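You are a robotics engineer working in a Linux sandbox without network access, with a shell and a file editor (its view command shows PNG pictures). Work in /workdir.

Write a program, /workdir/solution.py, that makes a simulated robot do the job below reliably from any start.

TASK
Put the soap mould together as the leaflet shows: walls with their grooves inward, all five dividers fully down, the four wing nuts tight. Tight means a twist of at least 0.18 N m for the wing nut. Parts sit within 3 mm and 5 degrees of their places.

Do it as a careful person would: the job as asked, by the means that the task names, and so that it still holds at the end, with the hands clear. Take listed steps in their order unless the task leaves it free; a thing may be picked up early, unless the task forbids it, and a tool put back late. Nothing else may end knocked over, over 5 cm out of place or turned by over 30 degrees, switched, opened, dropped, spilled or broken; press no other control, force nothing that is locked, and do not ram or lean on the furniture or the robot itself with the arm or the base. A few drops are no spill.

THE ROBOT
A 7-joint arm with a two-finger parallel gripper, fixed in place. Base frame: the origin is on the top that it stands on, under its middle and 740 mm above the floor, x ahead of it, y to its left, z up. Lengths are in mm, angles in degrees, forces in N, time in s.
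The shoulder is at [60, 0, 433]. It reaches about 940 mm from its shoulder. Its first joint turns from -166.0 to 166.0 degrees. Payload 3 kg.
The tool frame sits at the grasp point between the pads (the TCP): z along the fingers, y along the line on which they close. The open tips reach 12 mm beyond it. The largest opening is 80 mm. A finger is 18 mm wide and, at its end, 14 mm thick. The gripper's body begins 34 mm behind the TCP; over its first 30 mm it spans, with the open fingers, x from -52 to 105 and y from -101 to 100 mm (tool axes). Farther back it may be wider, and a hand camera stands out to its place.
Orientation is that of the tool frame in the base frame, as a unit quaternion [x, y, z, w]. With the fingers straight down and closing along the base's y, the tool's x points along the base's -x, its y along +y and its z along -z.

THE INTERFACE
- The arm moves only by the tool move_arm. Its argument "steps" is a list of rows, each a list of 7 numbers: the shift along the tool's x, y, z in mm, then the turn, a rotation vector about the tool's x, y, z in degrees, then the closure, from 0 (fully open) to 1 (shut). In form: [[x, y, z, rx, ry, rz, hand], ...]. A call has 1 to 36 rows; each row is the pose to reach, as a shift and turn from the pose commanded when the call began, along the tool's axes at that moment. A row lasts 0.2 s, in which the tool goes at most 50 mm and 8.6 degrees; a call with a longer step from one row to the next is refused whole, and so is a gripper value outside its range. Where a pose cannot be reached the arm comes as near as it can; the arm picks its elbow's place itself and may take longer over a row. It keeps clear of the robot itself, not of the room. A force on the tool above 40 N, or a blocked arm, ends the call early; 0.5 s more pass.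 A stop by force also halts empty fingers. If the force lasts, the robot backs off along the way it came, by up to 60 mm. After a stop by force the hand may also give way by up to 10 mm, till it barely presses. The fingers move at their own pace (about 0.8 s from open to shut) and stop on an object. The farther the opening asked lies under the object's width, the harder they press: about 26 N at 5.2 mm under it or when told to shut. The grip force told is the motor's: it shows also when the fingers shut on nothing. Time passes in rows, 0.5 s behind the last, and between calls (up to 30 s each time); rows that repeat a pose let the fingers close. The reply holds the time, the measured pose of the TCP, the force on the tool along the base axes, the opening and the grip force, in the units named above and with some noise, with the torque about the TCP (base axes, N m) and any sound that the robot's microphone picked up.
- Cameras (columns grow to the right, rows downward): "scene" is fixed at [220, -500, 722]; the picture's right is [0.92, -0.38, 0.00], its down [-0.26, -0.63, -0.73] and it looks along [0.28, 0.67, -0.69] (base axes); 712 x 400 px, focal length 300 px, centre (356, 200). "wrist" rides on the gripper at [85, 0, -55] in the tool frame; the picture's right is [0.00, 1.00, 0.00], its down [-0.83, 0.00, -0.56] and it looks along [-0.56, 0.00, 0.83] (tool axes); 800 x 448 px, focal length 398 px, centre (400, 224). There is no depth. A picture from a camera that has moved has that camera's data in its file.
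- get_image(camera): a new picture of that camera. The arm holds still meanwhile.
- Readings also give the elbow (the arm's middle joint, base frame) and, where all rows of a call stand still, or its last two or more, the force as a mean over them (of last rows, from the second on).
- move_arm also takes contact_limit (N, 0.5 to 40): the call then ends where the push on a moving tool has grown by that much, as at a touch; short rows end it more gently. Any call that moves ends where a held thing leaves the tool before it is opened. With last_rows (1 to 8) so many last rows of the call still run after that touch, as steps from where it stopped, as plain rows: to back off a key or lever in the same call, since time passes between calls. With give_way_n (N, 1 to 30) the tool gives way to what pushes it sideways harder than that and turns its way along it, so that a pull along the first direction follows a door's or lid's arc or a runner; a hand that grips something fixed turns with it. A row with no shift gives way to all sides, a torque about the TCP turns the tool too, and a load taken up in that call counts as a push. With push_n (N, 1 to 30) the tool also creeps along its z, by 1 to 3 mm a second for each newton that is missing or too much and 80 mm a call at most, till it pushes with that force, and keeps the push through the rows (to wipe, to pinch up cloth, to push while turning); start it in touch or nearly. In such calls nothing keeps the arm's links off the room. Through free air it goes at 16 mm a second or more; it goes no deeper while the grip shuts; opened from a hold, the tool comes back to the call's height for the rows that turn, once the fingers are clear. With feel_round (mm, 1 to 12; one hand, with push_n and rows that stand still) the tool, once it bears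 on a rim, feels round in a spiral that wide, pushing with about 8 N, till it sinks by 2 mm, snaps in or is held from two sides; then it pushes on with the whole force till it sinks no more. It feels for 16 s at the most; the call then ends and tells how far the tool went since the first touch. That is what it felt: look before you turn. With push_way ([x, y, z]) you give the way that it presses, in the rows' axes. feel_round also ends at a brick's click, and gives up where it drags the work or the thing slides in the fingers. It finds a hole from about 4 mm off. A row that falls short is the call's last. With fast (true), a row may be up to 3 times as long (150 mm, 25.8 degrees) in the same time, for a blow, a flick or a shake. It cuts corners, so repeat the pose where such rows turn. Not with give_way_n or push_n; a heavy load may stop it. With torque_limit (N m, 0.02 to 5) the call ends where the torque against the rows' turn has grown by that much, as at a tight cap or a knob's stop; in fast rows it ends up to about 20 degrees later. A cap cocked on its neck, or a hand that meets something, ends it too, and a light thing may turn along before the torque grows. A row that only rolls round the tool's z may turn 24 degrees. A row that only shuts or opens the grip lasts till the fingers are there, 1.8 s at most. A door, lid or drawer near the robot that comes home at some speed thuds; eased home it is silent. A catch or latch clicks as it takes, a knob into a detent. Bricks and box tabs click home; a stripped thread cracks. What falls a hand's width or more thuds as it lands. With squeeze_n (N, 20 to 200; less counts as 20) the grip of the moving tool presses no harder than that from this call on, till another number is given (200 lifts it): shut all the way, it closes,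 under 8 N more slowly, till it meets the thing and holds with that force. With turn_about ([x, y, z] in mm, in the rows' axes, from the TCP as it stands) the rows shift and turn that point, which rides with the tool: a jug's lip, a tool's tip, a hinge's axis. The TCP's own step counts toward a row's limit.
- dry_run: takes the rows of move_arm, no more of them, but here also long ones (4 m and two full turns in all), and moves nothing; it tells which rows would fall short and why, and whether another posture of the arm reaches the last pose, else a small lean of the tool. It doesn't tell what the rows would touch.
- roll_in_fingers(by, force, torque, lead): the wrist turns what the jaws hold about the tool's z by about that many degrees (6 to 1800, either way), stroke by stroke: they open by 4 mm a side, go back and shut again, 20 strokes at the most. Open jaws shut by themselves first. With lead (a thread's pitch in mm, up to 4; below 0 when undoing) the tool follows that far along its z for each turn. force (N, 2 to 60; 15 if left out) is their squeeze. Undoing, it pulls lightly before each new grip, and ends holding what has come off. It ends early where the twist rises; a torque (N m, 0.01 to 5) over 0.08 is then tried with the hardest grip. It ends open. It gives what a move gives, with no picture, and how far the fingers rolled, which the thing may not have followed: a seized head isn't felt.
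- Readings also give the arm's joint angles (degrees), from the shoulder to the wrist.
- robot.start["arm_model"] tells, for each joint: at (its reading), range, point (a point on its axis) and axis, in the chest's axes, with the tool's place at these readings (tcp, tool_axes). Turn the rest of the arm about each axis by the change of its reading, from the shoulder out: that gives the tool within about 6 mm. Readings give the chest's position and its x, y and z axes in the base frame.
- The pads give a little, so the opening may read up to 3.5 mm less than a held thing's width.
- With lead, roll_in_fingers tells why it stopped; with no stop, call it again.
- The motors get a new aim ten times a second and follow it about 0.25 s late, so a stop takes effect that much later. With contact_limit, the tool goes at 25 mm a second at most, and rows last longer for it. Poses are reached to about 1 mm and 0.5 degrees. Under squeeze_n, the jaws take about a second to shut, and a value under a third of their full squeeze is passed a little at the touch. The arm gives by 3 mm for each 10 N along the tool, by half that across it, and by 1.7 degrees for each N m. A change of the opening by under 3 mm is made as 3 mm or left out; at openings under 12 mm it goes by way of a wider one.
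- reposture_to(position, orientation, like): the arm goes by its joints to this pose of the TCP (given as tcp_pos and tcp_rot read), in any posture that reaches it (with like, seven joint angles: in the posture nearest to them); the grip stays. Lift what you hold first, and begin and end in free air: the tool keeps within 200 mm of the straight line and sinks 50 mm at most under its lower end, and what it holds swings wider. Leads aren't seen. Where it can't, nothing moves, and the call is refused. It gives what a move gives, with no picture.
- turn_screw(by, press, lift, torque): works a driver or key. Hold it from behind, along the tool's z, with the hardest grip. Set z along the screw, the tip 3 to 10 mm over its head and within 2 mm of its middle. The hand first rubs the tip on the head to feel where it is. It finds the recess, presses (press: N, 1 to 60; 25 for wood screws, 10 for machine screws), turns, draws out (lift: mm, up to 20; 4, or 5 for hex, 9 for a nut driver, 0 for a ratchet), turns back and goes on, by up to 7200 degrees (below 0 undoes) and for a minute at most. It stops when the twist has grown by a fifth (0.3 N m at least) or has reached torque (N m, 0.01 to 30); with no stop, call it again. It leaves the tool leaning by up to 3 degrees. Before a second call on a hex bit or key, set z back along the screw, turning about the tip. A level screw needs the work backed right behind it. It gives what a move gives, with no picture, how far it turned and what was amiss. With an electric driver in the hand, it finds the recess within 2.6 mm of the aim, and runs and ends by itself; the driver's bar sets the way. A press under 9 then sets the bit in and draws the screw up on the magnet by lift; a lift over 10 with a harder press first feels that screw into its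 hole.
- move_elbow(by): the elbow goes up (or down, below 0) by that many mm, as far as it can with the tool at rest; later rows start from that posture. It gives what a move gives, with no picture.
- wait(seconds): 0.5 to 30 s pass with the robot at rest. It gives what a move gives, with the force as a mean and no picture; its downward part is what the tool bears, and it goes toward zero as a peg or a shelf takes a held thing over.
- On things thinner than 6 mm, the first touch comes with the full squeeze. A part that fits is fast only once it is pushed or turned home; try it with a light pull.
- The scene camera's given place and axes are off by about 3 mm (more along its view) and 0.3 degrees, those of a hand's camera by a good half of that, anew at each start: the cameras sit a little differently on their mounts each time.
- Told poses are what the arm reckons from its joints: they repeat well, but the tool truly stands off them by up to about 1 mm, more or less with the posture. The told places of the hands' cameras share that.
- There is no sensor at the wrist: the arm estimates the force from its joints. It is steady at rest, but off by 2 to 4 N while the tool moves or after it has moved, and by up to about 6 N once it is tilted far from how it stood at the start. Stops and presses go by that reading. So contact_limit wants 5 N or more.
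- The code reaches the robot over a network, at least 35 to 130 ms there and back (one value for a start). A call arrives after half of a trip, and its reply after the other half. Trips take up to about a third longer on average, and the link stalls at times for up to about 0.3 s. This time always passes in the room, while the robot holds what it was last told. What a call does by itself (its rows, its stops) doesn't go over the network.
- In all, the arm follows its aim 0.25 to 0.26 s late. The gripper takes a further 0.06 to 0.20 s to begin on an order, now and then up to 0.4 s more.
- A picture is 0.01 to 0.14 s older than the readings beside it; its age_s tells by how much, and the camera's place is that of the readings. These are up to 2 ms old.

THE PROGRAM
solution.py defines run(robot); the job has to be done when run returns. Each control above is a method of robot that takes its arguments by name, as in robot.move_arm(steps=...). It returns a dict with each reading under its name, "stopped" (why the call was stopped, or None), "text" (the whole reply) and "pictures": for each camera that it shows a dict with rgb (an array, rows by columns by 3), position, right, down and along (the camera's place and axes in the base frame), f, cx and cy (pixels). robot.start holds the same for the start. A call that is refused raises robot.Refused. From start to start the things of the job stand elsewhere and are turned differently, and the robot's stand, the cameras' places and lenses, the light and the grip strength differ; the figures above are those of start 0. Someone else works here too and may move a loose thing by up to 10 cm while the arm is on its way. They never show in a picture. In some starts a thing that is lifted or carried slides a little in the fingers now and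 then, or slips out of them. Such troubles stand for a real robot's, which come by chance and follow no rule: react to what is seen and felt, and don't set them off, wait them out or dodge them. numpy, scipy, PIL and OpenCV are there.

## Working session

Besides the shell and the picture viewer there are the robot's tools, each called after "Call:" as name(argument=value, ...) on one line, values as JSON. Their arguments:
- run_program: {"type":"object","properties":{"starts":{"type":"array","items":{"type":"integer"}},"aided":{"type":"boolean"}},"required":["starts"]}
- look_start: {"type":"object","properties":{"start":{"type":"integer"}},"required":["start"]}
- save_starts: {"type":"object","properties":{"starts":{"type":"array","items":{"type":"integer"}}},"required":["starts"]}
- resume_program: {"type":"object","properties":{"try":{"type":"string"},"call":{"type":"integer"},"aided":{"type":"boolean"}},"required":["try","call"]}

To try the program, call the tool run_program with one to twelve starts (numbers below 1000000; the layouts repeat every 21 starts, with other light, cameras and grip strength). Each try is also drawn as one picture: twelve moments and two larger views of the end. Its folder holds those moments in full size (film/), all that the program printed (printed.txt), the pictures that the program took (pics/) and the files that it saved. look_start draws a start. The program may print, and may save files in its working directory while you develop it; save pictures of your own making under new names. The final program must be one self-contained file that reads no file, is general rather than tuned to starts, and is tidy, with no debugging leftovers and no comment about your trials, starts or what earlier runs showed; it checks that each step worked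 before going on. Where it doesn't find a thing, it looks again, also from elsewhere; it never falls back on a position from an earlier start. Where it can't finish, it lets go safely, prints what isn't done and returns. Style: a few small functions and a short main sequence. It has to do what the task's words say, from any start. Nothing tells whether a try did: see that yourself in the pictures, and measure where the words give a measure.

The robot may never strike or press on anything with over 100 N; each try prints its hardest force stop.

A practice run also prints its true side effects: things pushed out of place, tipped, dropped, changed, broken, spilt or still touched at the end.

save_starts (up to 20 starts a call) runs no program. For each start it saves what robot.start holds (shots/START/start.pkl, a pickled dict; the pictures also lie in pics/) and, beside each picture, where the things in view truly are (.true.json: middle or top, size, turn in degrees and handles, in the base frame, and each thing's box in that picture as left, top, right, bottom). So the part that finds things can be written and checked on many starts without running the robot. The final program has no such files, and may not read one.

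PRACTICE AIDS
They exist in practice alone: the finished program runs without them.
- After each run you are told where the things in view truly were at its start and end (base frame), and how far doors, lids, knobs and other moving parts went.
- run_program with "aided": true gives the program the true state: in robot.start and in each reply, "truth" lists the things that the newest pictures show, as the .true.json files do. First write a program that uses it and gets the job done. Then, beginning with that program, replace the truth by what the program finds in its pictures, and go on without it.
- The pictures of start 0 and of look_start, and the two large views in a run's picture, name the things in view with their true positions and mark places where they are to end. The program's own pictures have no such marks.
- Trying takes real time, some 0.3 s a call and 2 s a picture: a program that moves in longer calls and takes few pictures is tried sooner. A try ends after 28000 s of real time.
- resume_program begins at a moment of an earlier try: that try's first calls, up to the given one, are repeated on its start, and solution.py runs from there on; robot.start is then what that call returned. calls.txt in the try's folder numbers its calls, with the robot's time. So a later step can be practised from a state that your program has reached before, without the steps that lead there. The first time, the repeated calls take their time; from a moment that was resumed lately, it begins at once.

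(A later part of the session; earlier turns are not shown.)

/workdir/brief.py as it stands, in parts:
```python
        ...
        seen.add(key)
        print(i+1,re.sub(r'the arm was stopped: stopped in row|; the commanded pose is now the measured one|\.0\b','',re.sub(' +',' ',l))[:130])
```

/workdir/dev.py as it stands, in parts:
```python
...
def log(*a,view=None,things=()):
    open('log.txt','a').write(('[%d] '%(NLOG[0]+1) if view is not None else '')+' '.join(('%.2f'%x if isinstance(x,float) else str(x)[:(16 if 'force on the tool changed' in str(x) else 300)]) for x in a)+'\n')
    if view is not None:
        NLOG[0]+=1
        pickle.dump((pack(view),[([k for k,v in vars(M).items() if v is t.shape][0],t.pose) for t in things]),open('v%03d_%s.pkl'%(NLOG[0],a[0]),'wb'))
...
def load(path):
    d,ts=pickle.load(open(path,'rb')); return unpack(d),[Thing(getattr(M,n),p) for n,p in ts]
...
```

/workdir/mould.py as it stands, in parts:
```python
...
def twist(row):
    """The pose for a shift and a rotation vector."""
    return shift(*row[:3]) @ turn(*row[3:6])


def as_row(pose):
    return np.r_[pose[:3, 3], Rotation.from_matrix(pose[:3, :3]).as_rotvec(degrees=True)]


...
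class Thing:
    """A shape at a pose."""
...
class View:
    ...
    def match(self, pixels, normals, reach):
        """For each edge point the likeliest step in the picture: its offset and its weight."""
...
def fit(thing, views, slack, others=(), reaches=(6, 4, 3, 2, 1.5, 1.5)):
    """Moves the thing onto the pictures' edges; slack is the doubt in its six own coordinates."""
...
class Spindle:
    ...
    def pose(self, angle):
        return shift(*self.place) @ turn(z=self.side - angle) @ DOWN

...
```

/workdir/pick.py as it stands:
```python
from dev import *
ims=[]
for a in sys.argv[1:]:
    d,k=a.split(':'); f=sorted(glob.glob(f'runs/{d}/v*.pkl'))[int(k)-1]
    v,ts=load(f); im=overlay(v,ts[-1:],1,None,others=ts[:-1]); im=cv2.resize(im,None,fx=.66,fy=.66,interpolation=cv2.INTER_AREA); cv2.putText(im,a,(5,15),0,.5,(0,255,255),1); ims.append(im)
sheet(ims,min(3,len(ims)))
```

```bash
cd /workdir; f() { sed -n "$2" runs/$1/log.txt | grep -v "^found\|^follow\|^mount\|^marks" | sed 's/the arm was stopped: stopped in row//; s/; the commanded pose is now the measured one//; s/  */ /g' | cut -c1-130; }; f 051_start66 '14,125p' | grep -v "^touch"; echo ...; f 051_start66 '255,282p'
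```

```text
speck 0.64 [ 90.36 225.76 4.99] 92.99
speck 0.57 [-88.42 114.56 5.02] 116.37
speck 0.64 [246.71 147.43 5.01] 118.08
[1] nut 0.66 (array([-0.34, 0.01, 0.36]), np.float64(92.79570911090923), np.float64(-0.2811147523079295))
pick 0.00 46.80
[2] again 0.67 [-0.25 0.79 -0.21 0.67 0.3 -0.47]
pinched 8.50 37.10
set down 93.50 0.12 [ 75. 141.52 8.4 ]
low 32.75 21 85
lowered [-0.04 -0.19 0.01 -0.09 0. -0.06] [-0.3, -2.5, 0.6]
[3] nut 0.53 (array([ 8.55, -3.66, -2.94]), np.float64(96.86978078870258), np.float64(0.1802262734806874))
pick 41.00 20.88
[4] again 0.67 [ 0.26 0.8 0.41 1.61 -0.68 0.06]
pinched 30.10 36.90
set down 24.02 34.43 [-175. 168.46 4.31]
low 58.68 37 257
lowered [ 0.03 0.05 -0.54 -0.22 -0.07 -0.16] [0.0, -2.7, 0.3]
[5] nut 0.65 (array([ 4.08, 3. , -2.86]), np.float64(0.45653670018180725), np.float64(-0.005342607492134133))
[6] nut 0.51 (array([-1.45, 0.52, 0.09]), np.float64(95.58401402389123), np.float64(-0.17207426588283237))
pick 41.00 19.59
[7] again 0.58 [-0.74 0.29 -0.1 1.82 1.11 -0.24]
pinched 30.10 37.00
set down 24.02 32.75 [-250. 168.46 4.31]
low 73.81 38 401
TROUBLE stand_nuts 17: the held thing left the tool 234.20 [432.9 91.1 74.3] 0.00
speck 0.63 [-173.33 171.04 5. ] 0.67
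speck 0.61 [-224.26 183.72 5. ] 99.46
speck 0.65 [246.71 147.43 5.01] 118.42
speck 0.57 [-89.13 113.85 5.02] 115.86
[8] nut 0.61 (array([ 0.07, -0.92, 0.44]), np.float64(98.7743659743176), np.float64(0.18593845422713629))
pick 44.00 19.79
[9] again 0.65 [-0.33 -0.73 0.41 0.33 0.11 -0.26]
pinched 30.10 37.50
set down 20.02 35.22 [-250. 167.91 3.86]
low 73.71 29 32
lowered [-0.05 0.08 0.43 0.04 0.18 -0.14] [-0.2, -2.5, -0.1]
[10] nut 0.60 (array([ 1.89, 2.34, -3. ]), np.float64(0.7082618450857303), np.float64(-0.010424736172795396))
[11] nut 0.66 (array([-0.51, 1.1 , 1.79]), np.float64(117.31868150408734), np.float64(0.007403717184891698))
pick 4.00 67.32
[12] again 0.63 [ 0.02 -0.79 -0.05 -0.57 -0.27 -0.11]
pinched 30.40 37.10
set down 98.98 13.93 [ 75. 141.6 8.49]
low 86.48 23 173
lowered [ 0.56 0.1 -0.48 -0.17 0.03 -0.09] [-0.4, 0.3, 1.5]
[13] nut 0.62 (array([ 1.04, 0.42, -1.2 ]), np.float64(98.61048068009895), np.float64(0.17127216680191162))
pick 44.00 19.63
[14] again 0.66 [-0.9 -0.12 0.86 0.62 0.31 -0.01]
pinched 30.10 36.80
set down 24.01 31.74 [172.01 181.73 4.31]
low 58.71 27 98
lowered [-0.28 -0.29 -0.17 0.01 -0.09 -0.02] [1.9, -1.2, -1.2]
[15] nut 0.67 (array([-1.96, 3.27, -3.25]), np.float64(0.36101078274416576), np.float64(0.003712577551812229))
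[16] nut 0.59 (array([-0.18, -0.28, -0.3 ]), np.float64(116.22404446947576), np.float64(0.0019641343963551585))
pick 35.00 105.22
[17] again 0.70 [ 0.28 -0.22 -0.46 -0.55 0.03 0.04]
pinched 30.40 37.10
set down 115.65 34.77 [-50. 157.34 10.4 ]
low 103.69 33 73
TROUBLE stand_nuts 5: the held thing left the tool 526.20 [511.7 -70.4 103.7] 0.00
speck 0.67 [171.02 179.17 5. ] 0.74
speck 0.63 [-172.63 171.75 5. ] 0.85
speck 0.66 [-249.7 169.55 5.01] 0.25
speck 0.72 [-86.29 105.37 5.02] 98.06
[18] nut 0.58 (array([-0. , -0.31, 0.25]), np.float64(96.15536476616903), np.float64(0.1544874910496694))
NO PINCH
[19] again 0.78 [-0.02 -0.27 -0.43 0.03 0.11 0.11]
closed 17.90 37.10 [-0.3, -1.9, 0.8] [ 0.09 0.48 -0.68 -0.31 -0.36 0.17]
[20] held 0.73 [ 0.17 0.04 -0.19 -0.12 0.17 0.05] False
[21] mould 0.73 [ 0.47 0.44 -0.03 -0. 0. -0.04]
[22] held 0.72 [ 0.14 0. -0.18 -0.12 0.13 0.1 ] False
[23] mould 0.72 [ 0.75 0.19 -0.04 0. 0. -0.01]
down 0 stopped in row 1 [-0.17 -0.18 -0.19 0.11 -0.11 -0.05] [-0.4, -1.8, 0.9]
[24] seated 0.75 [ 0.4 -0.13 -0.03 0.07 0.03 -0.02] 0.02
[25] again 0.75 [ 1.33 -0.43 -0.4 -0. -0.19 0.19]
closed 18.00 37.30 [-1.2, 1.7, 4.4] [ 0.04 0.01 -0.41 0.01 0.04 0.05]
[26] held 0.79 [ 0.11 0.05 1.01 -0.21 -0.62 0.03] False
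[27] mould 0.73 [-0.39 -0.36 -0.05 0.03 0.01 -0.07]
[28] held 0.80 [ 0.12 0.05 1. -0.19 -0.59 0. ] False
[29] mould 0.74 [ 0.14 -0.07 0.16 0.02 0.01 -0.03]
...
pinched 30.60 36.80
low 88.50 41 666
[100] held nut 0.70 [-0.54 0.99 0.51 -0.33 0.61 0.45]
[101] mould 0.56 [-0.9 0.65 -0.01 0.02 0.06 -0.03]
stud 0 stopped in row 6 [ 0.36 0.23 7.22 0.09 -0.13 -0.15] [-0.6, -0.1, -0.2]
started [0.94 0.14 7.62] [-5.0, 0.6, 5.4] 30.50
[102] nut on 0.74 [-1.06 0.18 5.58 -0.4 -0.09 87.74]
twists [0.25 0.25 0.36 0.35 0.39 0.5 0.45] 11.40
tight 11
[103] nut on 0.58 [-0.8 0.37 -0.39 0.01 -0.12 30.14]
[104] nut 0.23 (array([ 36.24, -35.34, -6.15]), np.float64(113.51079677951829), np.float64(-0.16689838450347855))
TROUBLE fasten a wing nut is not where it was 1660.40 [ 561.6 -405. 138.9] 42.30
speck 0.38 [179.02 -36.49 5.06] 100.45
[105] nut 0.20 (array([ 32.27, -37.04, 1.3 ]), np.float64(85.87534232368984), np.float64(0.02654844822407515))
TROUBLE fasten a wing nut is not where it was 1742.50 [ 603.4 -405.7 140.5] 80.00
speck 0.34 [-291.21 -33.44 5.06] 91.35
[106] nut 0.21 (array([27.44, 32.07, 2.66]), np.float64(144.86187726537148), np.float64(0.3111473643642701))
TROUBLE fasten a wing nut is not where it was 1822.00 [286.9 -22. 147. ] 80.00
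speck 0.37 [179.02 -36.49 5.06] 100.34
[107] nut 0.18 (array([ 30.68, -35.45, 2.77]), np.float64(96.41427533046368), np.float64(-0.24311856962132697))
TROUBLE fasten a wing nut is not where it was 1901.70 [ 603.5 -405. 139.8] 80.00
```

```bash
cd /workdir; f() { sed -n "$2" runs/$1/log.txt | grep -v "^found\|^follow\|^mount\|^marks" | sed 's/the arm was stopped: stopped in row//; s/; the commanded pose is now the measured one//; s/  */ /g; s/np.float64//g; s/\(\.[0-9][0-9]\)[0-9]*/\1/g' | cut -c1-110; }; f 051_start66 '196,212p'; echo; f 051_start67 '14,200p' | grep -v "^touch\|again\|lowered\|held 0\|mould 0\|closed"
```

```text
down 0 stopped in row 1 [-0.52 -0.24 0.25 0.02 -0.03 0.06] [-0.5, -0.8, 1.5]
[72] seated 0.85 [-0.06 -0.23 -0.12 0.16 0.03 0.01] -0.09
[73] nut 0.62 (array([0.02, 0.28, 0.11]), (0.72), (-0.00))
[74] again 0.23 [ 0.9 0.04 -0.28 -0.64 1.42 -1.12]
[75] again 0.69 [ 3.5 -2.27 0.83 -0.05 -0.16 2.01]
pinched 0.00 28.70
TROUBLE fasten the fingers missed a part 936.30 [ 732.8 -203.6 23. ] 0.00
speck 0.65 [ 85.5 137.37 5.01] 0.56
speck 0.61 [-173.33 171.04 5. ] 1.06
speck 0.62 [-249.7 169.55 5.01] 0.54
speck 0.37 [177.6 -36.49 5.06] 100.62
[76] nut 0.60 (array([ 0.31, -0.12, -0.41]), (0.49), (-0.00))
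pick 0.00 -34.50
[77] again 0.65 [-1.32 0.1 1.45 0.4 0.08 0.02]
touch 0.50 [-0.2 0.46 -0.5 0.1 0.05 0.32]

speck 0.62 [-105.27 130.39 4.42] 117.13
speck 0.64 [ 8.67 186.05 4.41] 116.33
speck 0.61 [200.99 177.23 4.35] 99.16
[1] nut 0.57 (array([ 0.07, 0.25, -0.18]), (118.79), (0.00))
pick 47.00 36.80
pinched 30.50 26.90
set down 35.99 34.82 [ 2.5 184.33 5.56]
low 88.66 57 7
[3] nut 0.62 (array([-2.04, 5.93, -4.67]), (0.80), (0.01))
[4] nut 0.58 (array([-0.43, 0.45, 0.44]), (97.80), (-0.17))
pick 7.00 44.81
pinched 30.50 27.00
TROUBLE stand_nuts 4: the held thing left the tool 184.40 [518.2 553.1 41.6] 0.00
speck 0.69 [ 3.02 187.47 4.41] 0.19
speck 0.66 [ 65.92 172.51 4.39] 98.77
speck 0.61 [-106.67 136.05 4.43] 113.82
speck 0.69 [203.81 172.98 4.34] 99.06
[6] nut 0.59 (array([ 0.04, -1.01, 0.28]), (98.95), (0.17))
pick 1.00 51.96
pinched 30.50 27.00
set down 99.02 1.78 [125. 141.6 8.27]
low 85.82 41 89
[8] nut 0.67 (array([ 1.05, 0.03, -1.75]), (98.19), (0.17))
pick 44.00 19.21
pinched 30.50 27.50
set down 19.97 35.09 [197.48 181.45 3.86]
low 58.73 26 75
[10] nut 0.64 (array([-3.75, -0.79, -3.73]), (0.24), (0.00))
[11] nut 0.64 (array([ 0.26, -0.22, -0.28]), (99.36), (-0.18))
pick 22.00 31.38
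pinched 30.50 27.60
set down 31.98 45.70 [ 75. 154.5 5.16]
low 73.30 22 17
TROUBLE stand_nuts 1: the held thing left the tool 402.40 [424.2 449.3 72.8] 0.00
speck 0.69 [ 2.31 186.77 4.41] 0.06
speck 0.65 [ 92.82 189.44 4.38] 98.69
speck 0.64 [196.05 180.77 4.35] 0.96
speck 0.61 [-105.27 130.39 4.42] 116.05
[13] nut 0.60 (array([ 0.56, -0.43, 0.3 ]), (98.81), (0.17))
pick 44.00 19.84
pinched 30.50 26.70
set down 19.99 35.54 [-173.55 182.52 3.86]
low 73.73 38 270
[15] nut 0.64 (array([-1.08, 3.04, -3.54]), (0.74), (-0.00))
[16] nut 0.53 (array([ 0.34, -0.1 , -0.23]), (115.86), (-0.00))
pick 20.00 60.87
pinched 30.50 26.80
set down 99.02 2.37 [-75. 141.6 8.36]
low 88.03 28 35
TROUBLE stand_nuts 7: the held thing left the tool 576.10 [343.7 333. 87.9] 0.00
speck 0.68 [ 3.72 186.77 4.41] 0.40
speck 0.62 [-76.21 172.06 4.43] 98.30
speck 0.64 [196.04 179.36 4.35] 1.02
speck 0.68 [-170.94 182.12 4.47] 0.74
[18] nut 0.60 (array([ 0.26, 0.06, -0.14]), (98.92), (0.18))
pick 38.00 25.94
pinched 0.00 21.40
TROUBLE stand_nuts the fingers missed a part 679.10 [327.6 348.5 26. ] 0.00
speck 0.69 [ 3.72 186.77 4.41] 0.23
speck 0.66 [196.04 179.36 4.35] 0.59
speck 0.68 [-170.94 182.12 4.47] 0.41
speck 0.59 [-56.27 249.8 4.45] 127.07
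[20] nut 0.58 (array([ 0.51, -0.03, 0.48]), (127.49), (-0.14))
pick 41.00 51.69
pinched 0.00 19.40
TROUBLE stand_nuts the fingers missed a part 774.60 [286.2 426.9 16. ] 0.00
speck 0.68 [ 3.72 186.77 4.41] 0.33
speck 0.65 [196.75 180.07 4.35] 0.73
speck 0.68 [-170.94 182.12 4.47] 0.45
speck 0.39 [-155.53 505.24 4.58] 99.48
[22] nut 0.15 (array([32.77, 45.63, 13.59]), (137.71), (-0.27))
TROUBLE stand_nuts a wing nut is not where it was 850.20 [ 74.9 553.6 138.1] 80.00
speck 0.65 [196.04 179.36 4.35] 0.77
speck 0.69 [ 3.72 186.77 4.41] 0.10
speck 0.68 [-170.94 182.12 4.47] 0.61
speck 0.35 [ 24.08 504.93 4.52] 114.69
down 0 None [-0. 0.04 0.09 0.01 0.1 -0.01] [-2.6, -3.2, 7.2]
[28] seated 0.76 [ 0.18 0.13 0.01 -0. -0.04 0.04] 0.10
down 0 stopped in row 6 [-11.49 0.44 -41.59 0.11 -0.14 0.09] [2.0, 1.4, 2.5]
pushed stopped in row 9 [-11.22 -0.07 -40.1 0.25 0.04 -0.08] [0.2, 0.9, 0.6]
TROUBLE place the arm was stop 1000.20 [499.1 378.7 134.6] 18.00
STILL HELD
[34] swung 0.65 [ 0.66 0.8 0.99 -0.55 0.99 -0.82]
```

```bash
cd /workdir; for d in runs/051_* runs/047_* runs/048_*; do awk -v d=$d '{a[NR]=$0} /TROUBLE (stand_nuts|fasten) the fingers missed a part/{print "== " d, NR; for(i=NR-6;i<=NR+5;i++) want[i]=1} END{}' $d/log.txt >/dev/null; python - "$d" <<'EOF'
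import sys,re
L=open(sys.argv[1]+'/log.txt').read().split('\n')
for i,l in enumerate(L):
    if re.match('TROUBLE (stand_nuts|fasten) the fingers missed a part',l):
        print('==',sys.argv[1][5:],i+1)
        j=max(k for k in range(i) if re.match(r'\[\d+\] nut 0',L[k]))
        for m in L[j:i]: print('  ',re.sub(r'(\.\d\d)\d+',r'\1',re.sub(' +',' ',m.replace('np.float64','')))[:100])
EOF
done
```

```text
== 051_start63 208
   [85] nut 0.67 (array([ 0.4 , -0.18, -0.05]), (0.34), (-0.00))
   [86] again 0.19 [ 0.71 0.14 -0.22 -0.99 -1.14 1.11]
   [87] again 0.64 [3. 0.08 0.26 0.47 0.16 0.44]
   pinched 0.00 27.00
== 051_start65 364
   [148] nut 0.65 (array([ 0.48, 0.22, -0.22]), (0.46), (0.00))
   [149] again 0.21 [ 0.61 -0.78 -0.22 0.13 1.03 1.1 ]
   [150] again 0.69 [ 2.34 -1.44 1.16 -0.31 0.8 0.92]
   pinched 0.00 22.60
== 051_start66 202
   [73] nut 0.62 (array([0.02, 0.28, 0.11]), (0.72), (-0.00))
   [74] again 0.23 [ 0.9 0.04 -0.28 -0.64 1.42 -1.12]
   [75] again 0.69 [ 3.5 -2.27 0.83 -0.05 -0.16 2.01]
   pinched 0.00 28.70
== 051_start67 124
   [18] nut 0.60 (array([ 0.26, 0.06, -0.14]), (98.92), (0.18))
   pick 38.00 25.94
   [19] again 0.53 [0.15 0.28 0.12 0.37 0.03 0.16]
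   touch 2.40 [ 1.4 0.3 -2.21 -0.05 -0.01 -0.26]
   pinched 0.00 21.40
== 051_start67 145
   [20] nut 0.58 (array([ 0.51, -0.03, 0.48]), (127.49), (-0.14))
   pick 41.00 51.69
   [21] again 0.62 [ 0.01 0.14 -0.59 -0.07 -0.26 -0.49]
   touch 0.24 [ 0.44 -0.2 -0.06 -0.39 0.02 0.17]
   pinched 0.00 19.40
== 051_start68 22
   [1] nut 0.64 (array([-0.34, -0.27, 0.2 ]), (98.80), (-0.02))
   pick 22.00 30.80
   [2] again 0.71 [-0.28 -0.1 -0.06 -0.22 2.05 6.6 ]
   touch 0.10 [ 0.24 -0.14 -0.21 -0.3 -0.11 -0.24]
   pinched 0.00 27.90awk: fatal: cannot open file `runs/048_start60/log.txt' for reading: No such file or directory
Traceback (most recent call last):
  File "<stdin>", line 2, in <module>
FileNotFoundError: [Errno 2] No such file or directory: 'runs/048_start60/log.txt'
awk: fatal: cannot open file `runs/048_start61/log.txt' for reading: No such file or directory
Traceback (most recent call last):
  File "<stdin>", line 2, in <module>
FileNotFoundError: [Errno 2] No such file or directory: 'runs/048_start61/log.txt'
```

```bash
cd /workdir; cat > t61.py <<'EOF'
import glob,re,numpy as np
R=[]
for d in sorted(glob.glob('runs/04[47]_*')+glob.glob('runs/051_*')):
    try: L=open(d+'/log.txt').read().split('\n')
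    except: continue
    for i,l in enumerate(L):
        if l.startswith('pick'):
            m=re.search(r'nut 0\.\d+ \(array\(.*?\), np.float64\((.*?)\), np.float64\((.*?)\)',L[i-1])
            seg=L[i:i+12]; t=[s for s in seg[:5] if s.startswith('touch')]; p=[s for s in seg[:6] if s.startswith('pinched')]
            if not(m and t and p): continue
            end=next((s for s in seg[3:] if s.startswith(('TROUBLE','lowered'))),'')
            R.append((d[5:],float(m[1]),float(m[2]),float(l.split()[1]),float(t[0].split()[1]),float(p[0].split()[1]),'left' if 'left the tool' in end else 'miss' if 'missed' in end else 'ok' if 'lowered' in end else 'other'))
t=np.array([r[4] for r in R]); print(len(R),np.percentile(t,[0,5,25,50,75,95,100]))
print([(r[0][-2:],r[3],r[4],r[5],r[6]) for r in R if r[4]>1.2 or r[4]<-1])
from collections import Counter
for lo,hi in ((0,12),(12,105),(105,122),(122,181)):
    for a,b in ((0,15),(15,33),(33,50)):
        print(lo,hi,a,b,dict(Counter(r[6] for r in R if lo<=r[1]<hi and a<=r[3]<b)))
print(Counter((r[0],r[6]) for r in R if r[6]=='left'))
print([(round(r[1]),r[3],r[5]) for r in R if r[6]=='left'])
EOF
python t61.py
```

```text
211 [-0.68  -0.28   0.085  0.3    0.495  1.865  8.5  ]
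[('49', 0.0, 8.3, 12.5, 'ok'), ('51', 0.0, 7.7, 8.6, 'ok'), ('55', 47.0, 1.33, 30.8, 'ok'), ('56', 0.0, 8.3, 14.1, 'ok'), ('58', 0.0, 8.2, 13.8, 'ok'), ('59', 0.0, 8.4, 13.9, 'ok'), ('63', 15.0, 8.08, 14.0, 'other'), ('64', 0.0, 8.5, 14.2, 'ok'), ('66', 0.0, 8.5, 8.5, 'ok'), ('67', 38.0, 2.4, 0.0, 'miss'), ('70', 0.0, 8.0, 13.7, 'ok'), ('72', 0.0, 8.1, 8.7, 'left')]
0 12 0 15 {'ok': 52}
0 12 15 33 {'ok': 2}
0 12 33 50 {}
12 105 0 15 {'ok': 15, 'left': 2}
12 105 15 33 {'ok': 22, 'left': 2, 'miss': 1}
12 105 33 50 {'ok': 47, 'left': 6, 'miss': 1}
105 122 0 15 {'ok': 16}
105 122 15 33 {'ok': 9, 'left': 2}
105 122 33 50 {'ok': 23, 'left': 2}
122 181 0 15 {'ok': 6}
122 181 15 33 {'other': 1}
122 181 33 50 {'ok': 1, 'miss': 1}
Counter({('051_start67', 'left'): 3, ('051_start64', 'left'): 2, ('051_start66', 'left'): 2, ('051_start70', 'left'): 2, ('047_start44', 'left'): 1, ('047_start53', 'left'): 1, ('047_start54', 'left'): 1, ('051_start72', 'left'): 1, ('051_start73', 'left'): 1})
[(97, 41.0, 30.4), (117, 17.0, 30.8), (117, 47.0, 30.6), (99, 16.0, 30.5), (99, 44.0, 30.6), (96, 41.0, 30.1), (116, 35.0, 30.4), (98, 7.0, 30.5), (99, 22.0, 30.5), (116, 20.0, 30.5), (100, 34.0, 30.2), (99, 44.0, 29.9), (91, 0.0, 8.7), (99, 44.0, 30.0)]
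```

```bash
cd /workdir; f() { sed -n "$2" runs/$1/log.txt | grep -v "^found\|^follow\|^mount\|^speck\|close" | sed 's/the arm was stopped: stopped in row//; s/; the commanded pose is now the measured one//; s/  */ /g; s/np.float64//g; s/\(\.[0-9][0-9]\)[0-9]*/\1/g' | cut -c1-130; }; f 051_start67 '186,200p;276,368p'; echo; f 051_start69 '134,150p'
```

```text
down 0 None [-0. 0.04 0.09 0.01 0.1 -0.01] [-2.6, -3.2, 7.2]
[28] seated 0.76 [ 0.18 0.13 0.01 -0. -0.04 0.04] 0.10
[29] again 0.79 [ 0.04 -1.42 -0.49 -0.52 0.07 0.02]
marks 0.39 [-0.06 0.39 -0.09] 0.07 [0.37 2.19 0.41]
[30] held 0.40 [-0.07 -0.7 0.4 0.68 -0.09 0.89] False
[31] mould 0.74 [-0.39 0.74 -0.23 0.05 0.03 -0.07]
marks 0.38 [-0.04 0.37 -0.08] 0.07 [ 0.04 -0.66 -2.23]
[32] held 0.40 [-0.05 -0.72 0.37 0.7 -0.08 0.93] False
[33] mould 0.74 [-0.27 -0.4 0.03 0.03 0.01 -0.02]
down 0 stopped in row 6 [-11.49 0.44 -41.59 0.11 -0.14 0.09] [2.0, 1.4, 2.5]
pushed stopped in row 9 [-11.22 -0.07 -40.1 0.25 0.04 -0.08] [0.2, 0.9, 0.6]
TROUBLE place the arm was stop 1000.20 [499.1 378.7 134.6] 18.00
STILL HELD
[34] swung 0.65 [ 0.66 0.8 0.99 -0.55 0.99 -0.82]
[63] mould 0.58 [ 0.66 0.58 0.14 -0.25 0.09 0.03]
marks 0.34 [-0.03 0.05 0.02] 0.02 [0.77 2.27 3.24]
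[64] held 0.66 [-0.03 0.04 0.05 -0.06 0.02 -0.04] False
[65] mould 0.59 [ 0.07 -0.27 -0.29 -0.19 0.11 0.03]
down 0 stopped in row 7 [ -0.13 -0.53 -22.89 0.01 0.34 0.02] [-1.0, -3.3, 3.1]
[66] blocked 0.67 -13.00
levelled [-0.13 -0.14 -1.03 0.1 -0.66 0.06] [-0.4, -2.1, 2.2]
marks 0.37 [ 0.59 -0.51 -0.02] 0.03 [ 0.69 -0.58 0.01]
[67] held 0.71 [ 0.59 0.03 -0.51 -0.11 -0.02 -0.01] False
[68] mould 0.59 [-0.68 0.11 -0.03 -0.05 -0.02 0.03]
down 1 None [-0.64 -0.08 -0.29 -0.08 -0.3 -0.03] [-1.4, -0.7, 8.2]
[69] seated 0.85 [0.52 0.31 0.43 0.46 0.58 0.13] 1.40
[70] again 0.85 [-0.34 -0.15 -0.02 0.09 0.03 -0.15]
TROUBLE place 6: the held thing left the tool 1366.40 [335.4 137.3 141.6] 0.00
places cross divider 421 0 [array([-216., 36., 18.])]
fits [(0.79, 0.87, 51, -244.0, 38.0, 30.0), (0.32, 0.73, 69, -244.0, 42.0, 22.0), (0.21, 0.77, 125, -244.0, 28.0, 15.0), (0.14, 0.
[75] fallen cross divider 51 [-244. 38. 30.]
[76] again 0.88 [-0.12 0. -0.03 0.18 0.02 -0.06]
marks 0.62 [-0.3 0.99 -0.09] 0.04 [-0.37 1.08 -0.03]
[77] held 0.80 [-0.3 -0.02 0.99 -0.01 -0.09 0.02] False
[78] mould 0.59 [-0.2 -0.28 0.32 0.01 0.11 0.15]
marks 0.64 [-0.31 1. -0.09] 0.04 [-0.37 1.07 -0.04]
[79] held 0.80 [-0.31 -0.02 1. -0.03 -0.09 0.03] False
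[80] mould 0.57 [-0.21 -0.19 -0.25 -0.01 0.06 0.04]
down 0 stopped in row 1 [-0.02 -0.56 -0.1 -0.02 0.01 -0.05] [-1.8, -2.9, 3.3]
[81] seated 0.88 [-0.26 -0.4 1.87 -0.31 -0.61 0.11] 2.58
nudge False [86.02 -6.24 27.01] 0.00 [-44. 0.06 0.01]
nudged None [-43.8 -0.29 0.15] [-0.4, -3.0, 1.7]
places cross divider 599 0 [array([-261., 33., 18.])]
fits [(0.78, 0.82, 51, -276.0, 38.0, 30.0), (0.78, 0.82, 51, -276.0, 38.0, 30.0), (0.28, 0.82, 125, -277.0, 26.0, 18.0), (0.17, 0.
[86] fallen cross divider 51 [-276. 38. 30.]
hold 1 (0, 0, 50) 15.00 41.68 [ 1.48 -0.9 57.35 -3.55 -139.69 9.77]
[87] again 0.63 [ 0.37 0.1 -0.67 0.04 -0.43 0.18]
touch -3.25 [-1.91 0.35 2.38 -0.21 -0.09 -0.07]
pinched 4.80 26.70
[88] swung 0.59 [ 0.86 0.01 5.08 -0.36 -58.54 -0.27]
TROUBLE place there is no free spot for the cross divider 1654.70 [273.7 145.9 166.6] 3.00
STILL HELD
[89] swung 0.62 [ 2.06 0.01 0.45 0.06 -11.95 -0.08]
places cross divider 598 3 [array([-251., 82., 12.])]
fits [(0.71, 0.94, 108, -251.0, 82.0, 11.0), (0.71, 0.94, 108, -251.0, 82.0, 11.0), (0.58, 0.93, 90, -298.0, 44.0, 13.0), (0.58, 0
[94] fallen cross divider 108 [-251. 82. 11.]
places cross divider 599 3 [array([-298., 44., 14.])]
fits [(0.81, 0.75, 90, -298.0, 44.0, 14.0), (0.81, 0.75, 90, -298.0, 44.0, 14.0), (0.81, 0.75, 90, -298.0, 44.0, 14.0), (0.81, 0.7
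[99] fallen cross divider 90 [-298. 44. 14.]
hold 2 [-43. 0. 22.] 56.00 35.85 [ -42.06 -7.64 22.14 36.07 -100.65 -115.74]
[100] again 0.76 [-0.28 0.21 -0.63 -0.2 -0.03 -0.37]
touch -0.86 [-0.85 -0.34 0.41 -0.24 -0.22 -0.17]
pinched 43.00 26.80
[101] swung 0.64 [ 1.25 -0.18 -0.43 0.06 -7.7 -1.02]
TROUBLE place there is no free spot for the cross divider 1816.10 [233.8 66.4 130.4] 43.00
STILL HELD
[102] swung 0.71 [ 0.29 0.04 -0.21 0.02 -0.61 -0.01]

marks 0.31 [-0.26 -0.1 0.45] 0.19 [-0.1 -1.58 -4.13]
[56] held 0.79 [-0.1 -0.01 -1.58 -0.12 -4.13 -0.01] True
[57] mould 0.63 [-0.63 -0.05 0.11 0.02 -0.11 -0.03]
marks 0.48 [ 0.01 -0.02 -0.01] 0.08 [-0.66 1.74 4.03]
[58] held 0.78 [ 0.01 0.01 -0.02 -0.03 -0.01 -0.02] False
[59] mould 0.65 [ 0.15 -0.14 -0.38 0.04 -0. 0.04]
down 0 stopped in row 7 [ 8.64 -0.36 -29.84 0.03 0.33 0.37] [0.6, -0.9, -1.2]
[60] blocked 0.80 -14.21
levelled [ 5.36 -0.73 -15.18 0.04 -0.09 -0.1 ] [0.7, -1.5, -2.2]
marks 0.02 [ 0.33 0.38 -0.13] 0.25 [-2.08 2.34 -0.84]
[61] held 0.28 [-2.08 0.1 2.34 0.32 -0.85 -0.78] True
TROUBLE place a part is not to be seen in the fingers 722.80 [549.5 -55.6 174.5] 3.00
STILL HELD
[62] swung 0.55 [ 17.37 0.02 -2.9 1.09 -46.84 0.16]
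```

```bash
cd /workdir; python pick.py 051_start67:29 051_start67:30 051_start67:34; sed -n '162,186p' runs/051_start67/log.txt | grep "long wall"; sed -n '200,225p' runs/051_start67/log.txt | grep "long wall\|place\|held\|down"
```

```text
found long wall 0.79 0.83 0 [268.  28.  23.]
found long wall 0.40 0.74 1 [344.  60.  23.]
place [ 30.  137.   22.5] [ 0. -0.  1.] 18.93
found long wall 0.93 0.71 1 [ 30. 137.  22.]
[37] held 0.81 [-0.04  0.11 -0.1  -0.26  0.06  0.05] False
[39] held 0.81 [-0.02  0.11 -0.09 -0.27  0.1   0.04] False
```

View /workdir/pics/a.png

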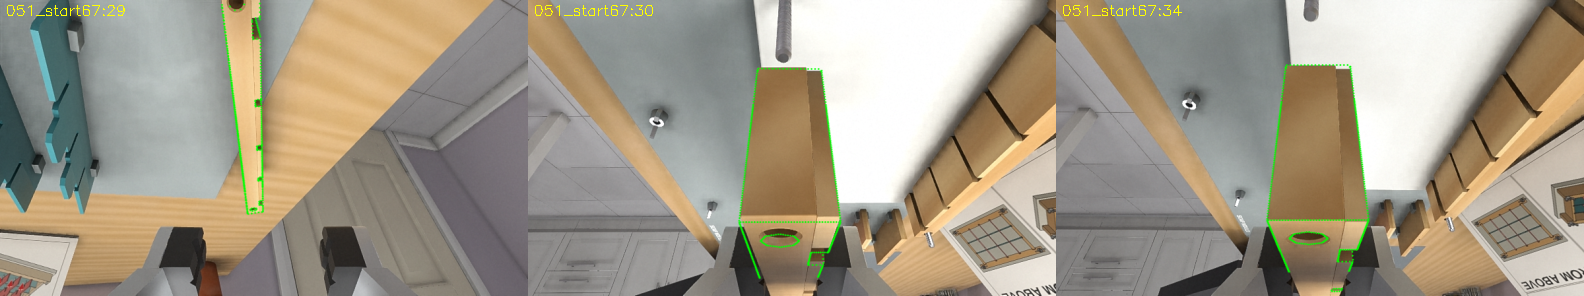

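```bash
cd /workdir; cat > t62.py <<'EOF'
from dev import *
import re
M.log=lambda *a,**k:None
def cases(pat):
    for d in sorted(glob.glob(pat)):
        fs=sorted(glob.glob(d+'/v*.pkl'))
        for l in open(d+'/log.txt'):
            m=re.match(r'\[(\d+)\] held (\d\.\d+) \[(.*?)\] (\w+)',l)
            if m: yield d,fs[int(m[1])-1],float(m[2]),np.array(m[3].split(),float),m[4]
for d,f,s,row,slid in cases('runs/051_*'):
    if s>0.62: continue
    v,ts=load(f); p=ts[-1]; taken=inv(p.pose)@v.tool@twist(row)
    q=Thing(p.shape,v.tool@inv(taken)); s2=fit(q,[v],(1,.5,1,.3,.5,.5),reaches=(14,10,7,5,3,2,2))
    print(f[5:],len(p.shape.points),s,row,slid,'->%.2f'%s2,as_row(inv(v.tool)@q.pose@taken))
EOF
python t62.py
```

```text
051_start67/v030_held.pkl 761 0.4 [-0.07 -0.7   0.4   0.68 -0.09  0.89] False ->0.62 [ 0.05  0.18  1.53  0.49  0.18 -0.1 ]
051_start67/v032_held.pkl 761 0.4 [-0.05 -0.72  0.37  0.7  -0.08  0.93] False ->0.63 [ 0.07  0.17  1.42  0.49  0.03 -0.07]
051_start69/v018_held.pkl 761 0.59 [-0.55 -0.11  0.69  0.09  0.06  0.04] False ->0.70 [-1.02 -0.09  0.85  0.07 -0.26 -0.05]
051_start69/v024_held.pkl 761 0.49 [ 0.    0.09  0.4   0.81  0.26 -0.14] False ->0.77 [-0.83  0.16  0.87 -0.01 -0.48  0.16]
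051_start69/v026_held.pkl 761 0.48 [-0.    0.1   0.4   0.83  0.24 -0.14] False ->0.76 [-0.82  0.17  0.85 -0.02 -0.48  0.15]
051_start69/v061_held.pkl 326 0.28 [-2.08  0.1   2.34  0.32 -0.85 -0.78] True ->0.21 [-1.02  0.13 -2.49  0.17  0.45 -0.51]
051_start70/v028_held.pkl 761 0.4 [ 0.59  0.15  1.13 -0.84 -0.33 -0.48] False ->0.69 [-0.02  0.13  1.66 -0.33 -3.1   0.04]
051_start70/v030_held.pkl 761 0.38 [ 0.57  0.16  1.15 -0.86 -0.37 -0.48] False ->0.69 [-0.01  0.13  1.67 -0.33 -3.03  0.02]
051_start71/v024_held.pkl 761 0.58 [-0.   -0.04  0.82  0.26 -0.12  0.04] False ->0.77 [-0.33  0.02  1.02 -0.09 -0.3   0.06]
051_start73/v032_held.pkl 374 0.36 [-0.1   0.62  0.15  0.94  0.01 -0.08] False ->0.48 [ 0.26 -0.16  9.13  0.19 -1.24  0.45]
```

```bash
cd /workdir; sed -i 's/    if s>0.62: continue//; s/^    print(f\[5:\]/    if s2>s+0.06: print(f[5:]/' t62.py; python t62.py; sed -n '/\[32\] held/,/seated/p' runs/051_start73/log.txt | cut -c1-110
```

```text
051_start67/v030_held.pkl 761 0.4 [-0.07 -0.7   0.4   0.68 -0.09  0.89] False ->0.62 [ 0.05  0.18  1.53  0.49  0.18 -0.1 ]
051_start67/v032_held.pkl 761 0.4 [-0.05 -0.72  0.37  0.7  -0.08  0.93] False ->0.63 [ 0.07  0.17  1.42  0.49  0.03 -0.07]
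051_start69/v018_held.pkl 761 0.59 [-0.55 -0.11  0.69  0.09  0.06  0.04] False ->0.70 [-1.02 -0.09  0.85  0.07 -0.26 -0.05]
051_start69/v020_held.pkl 761 0.63 [-0.66 -0.1   0.76  0.1  -0.03 -0.02] False ->0.72 [-0.97 -0.09  0.84  0.08 -0.2  -0.04]
051_start69/v024_held.pkl 761 0.49 [ 0.    0.09  0.4   0.81  0.26 -0.14] False ->0.77 [-0.83  0.16  0.87 -0.01 -0.48  0.16]
051_start69/v026_held.pkl 761 0.48 [-0.    0.1   0.4   0.83  0.24 -0.14] False ->0.76 [-0.82  0.17  0.85 -0.02 -0.48  0.15]
051_start70/v028_held.pkl 761 0.4 [ 0.59  0.15  1.13 -0.84 -0.33 -0.48] False ->0.69 [-0.02  0.13  1.66 -0.33 -3.1   0.04]
051_start70/v030_held.pkl 761 0.38 [ 0.57  0.16  1.15 -0.86 -0.37 -0.48] False ->0.69 [-0.01  0.13  1.67 -0.33 -3.03  0.02]
051_start71/v020_held.pkl 761 0.67 [ 0.24 -0.03  0.2   0.16 -0.22 -0.  ] False ->0.74 [ 0.09 -0.02  0.14 -0.05 -0.52  0.05]
051_start71/v024_held.pkl 761 0.58 [-0.   -0.04  0.82  0.26 -0.12  0.04] False ->0.77 [-0.33  0.02  1.02 -0.09 -0.3   0.06]
051_start73/v032_held.pkl 374 0.36 [-0.1   0.62  0.15  0.94  0.01 -0.08] False ->0.48 [ 0.26 -0.16  9.13  0.19 -1.24  0.45]
[32] held 0.36 [-0.1   0.62  0.15  0.94  0.01 -0.08] False
[33] mould 0.62 [ 0.04  0.29 -0.14 -0.05  0.04 -0.05]
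marks 0.33 [-0.01  0.12  0.02] 0.12 [ 0.02 14.47 -0.15]
[34] held 0.79 [ 0.02 -0.02 14.47  0.38 -0.16  0.28] True
[35] mould 0.59 [-0.19  0.5  -0.39 -0.   -0.03 -0.09]
marks 0.84 [ 0.13 -0.25  0.04] 0.00 [ 0.17 -0.3   0.05]
[36] held 0.84 [ 0.13 -0.03 -0.25 -0.11  0.04 -0.02] False
[37] mould 0.57 [ 0.1  -0.33 -0.02 -0.02  0.02 -0.  ]
down 0 None [-0.35 -0.68 -0.67  0.33 -0.12  0.06] [-0.7, -0.9, 6.6]
[38] seated 0.81 [-0.05 -0.32  0.33  0.19  0.34 -0.11] 0.72
```

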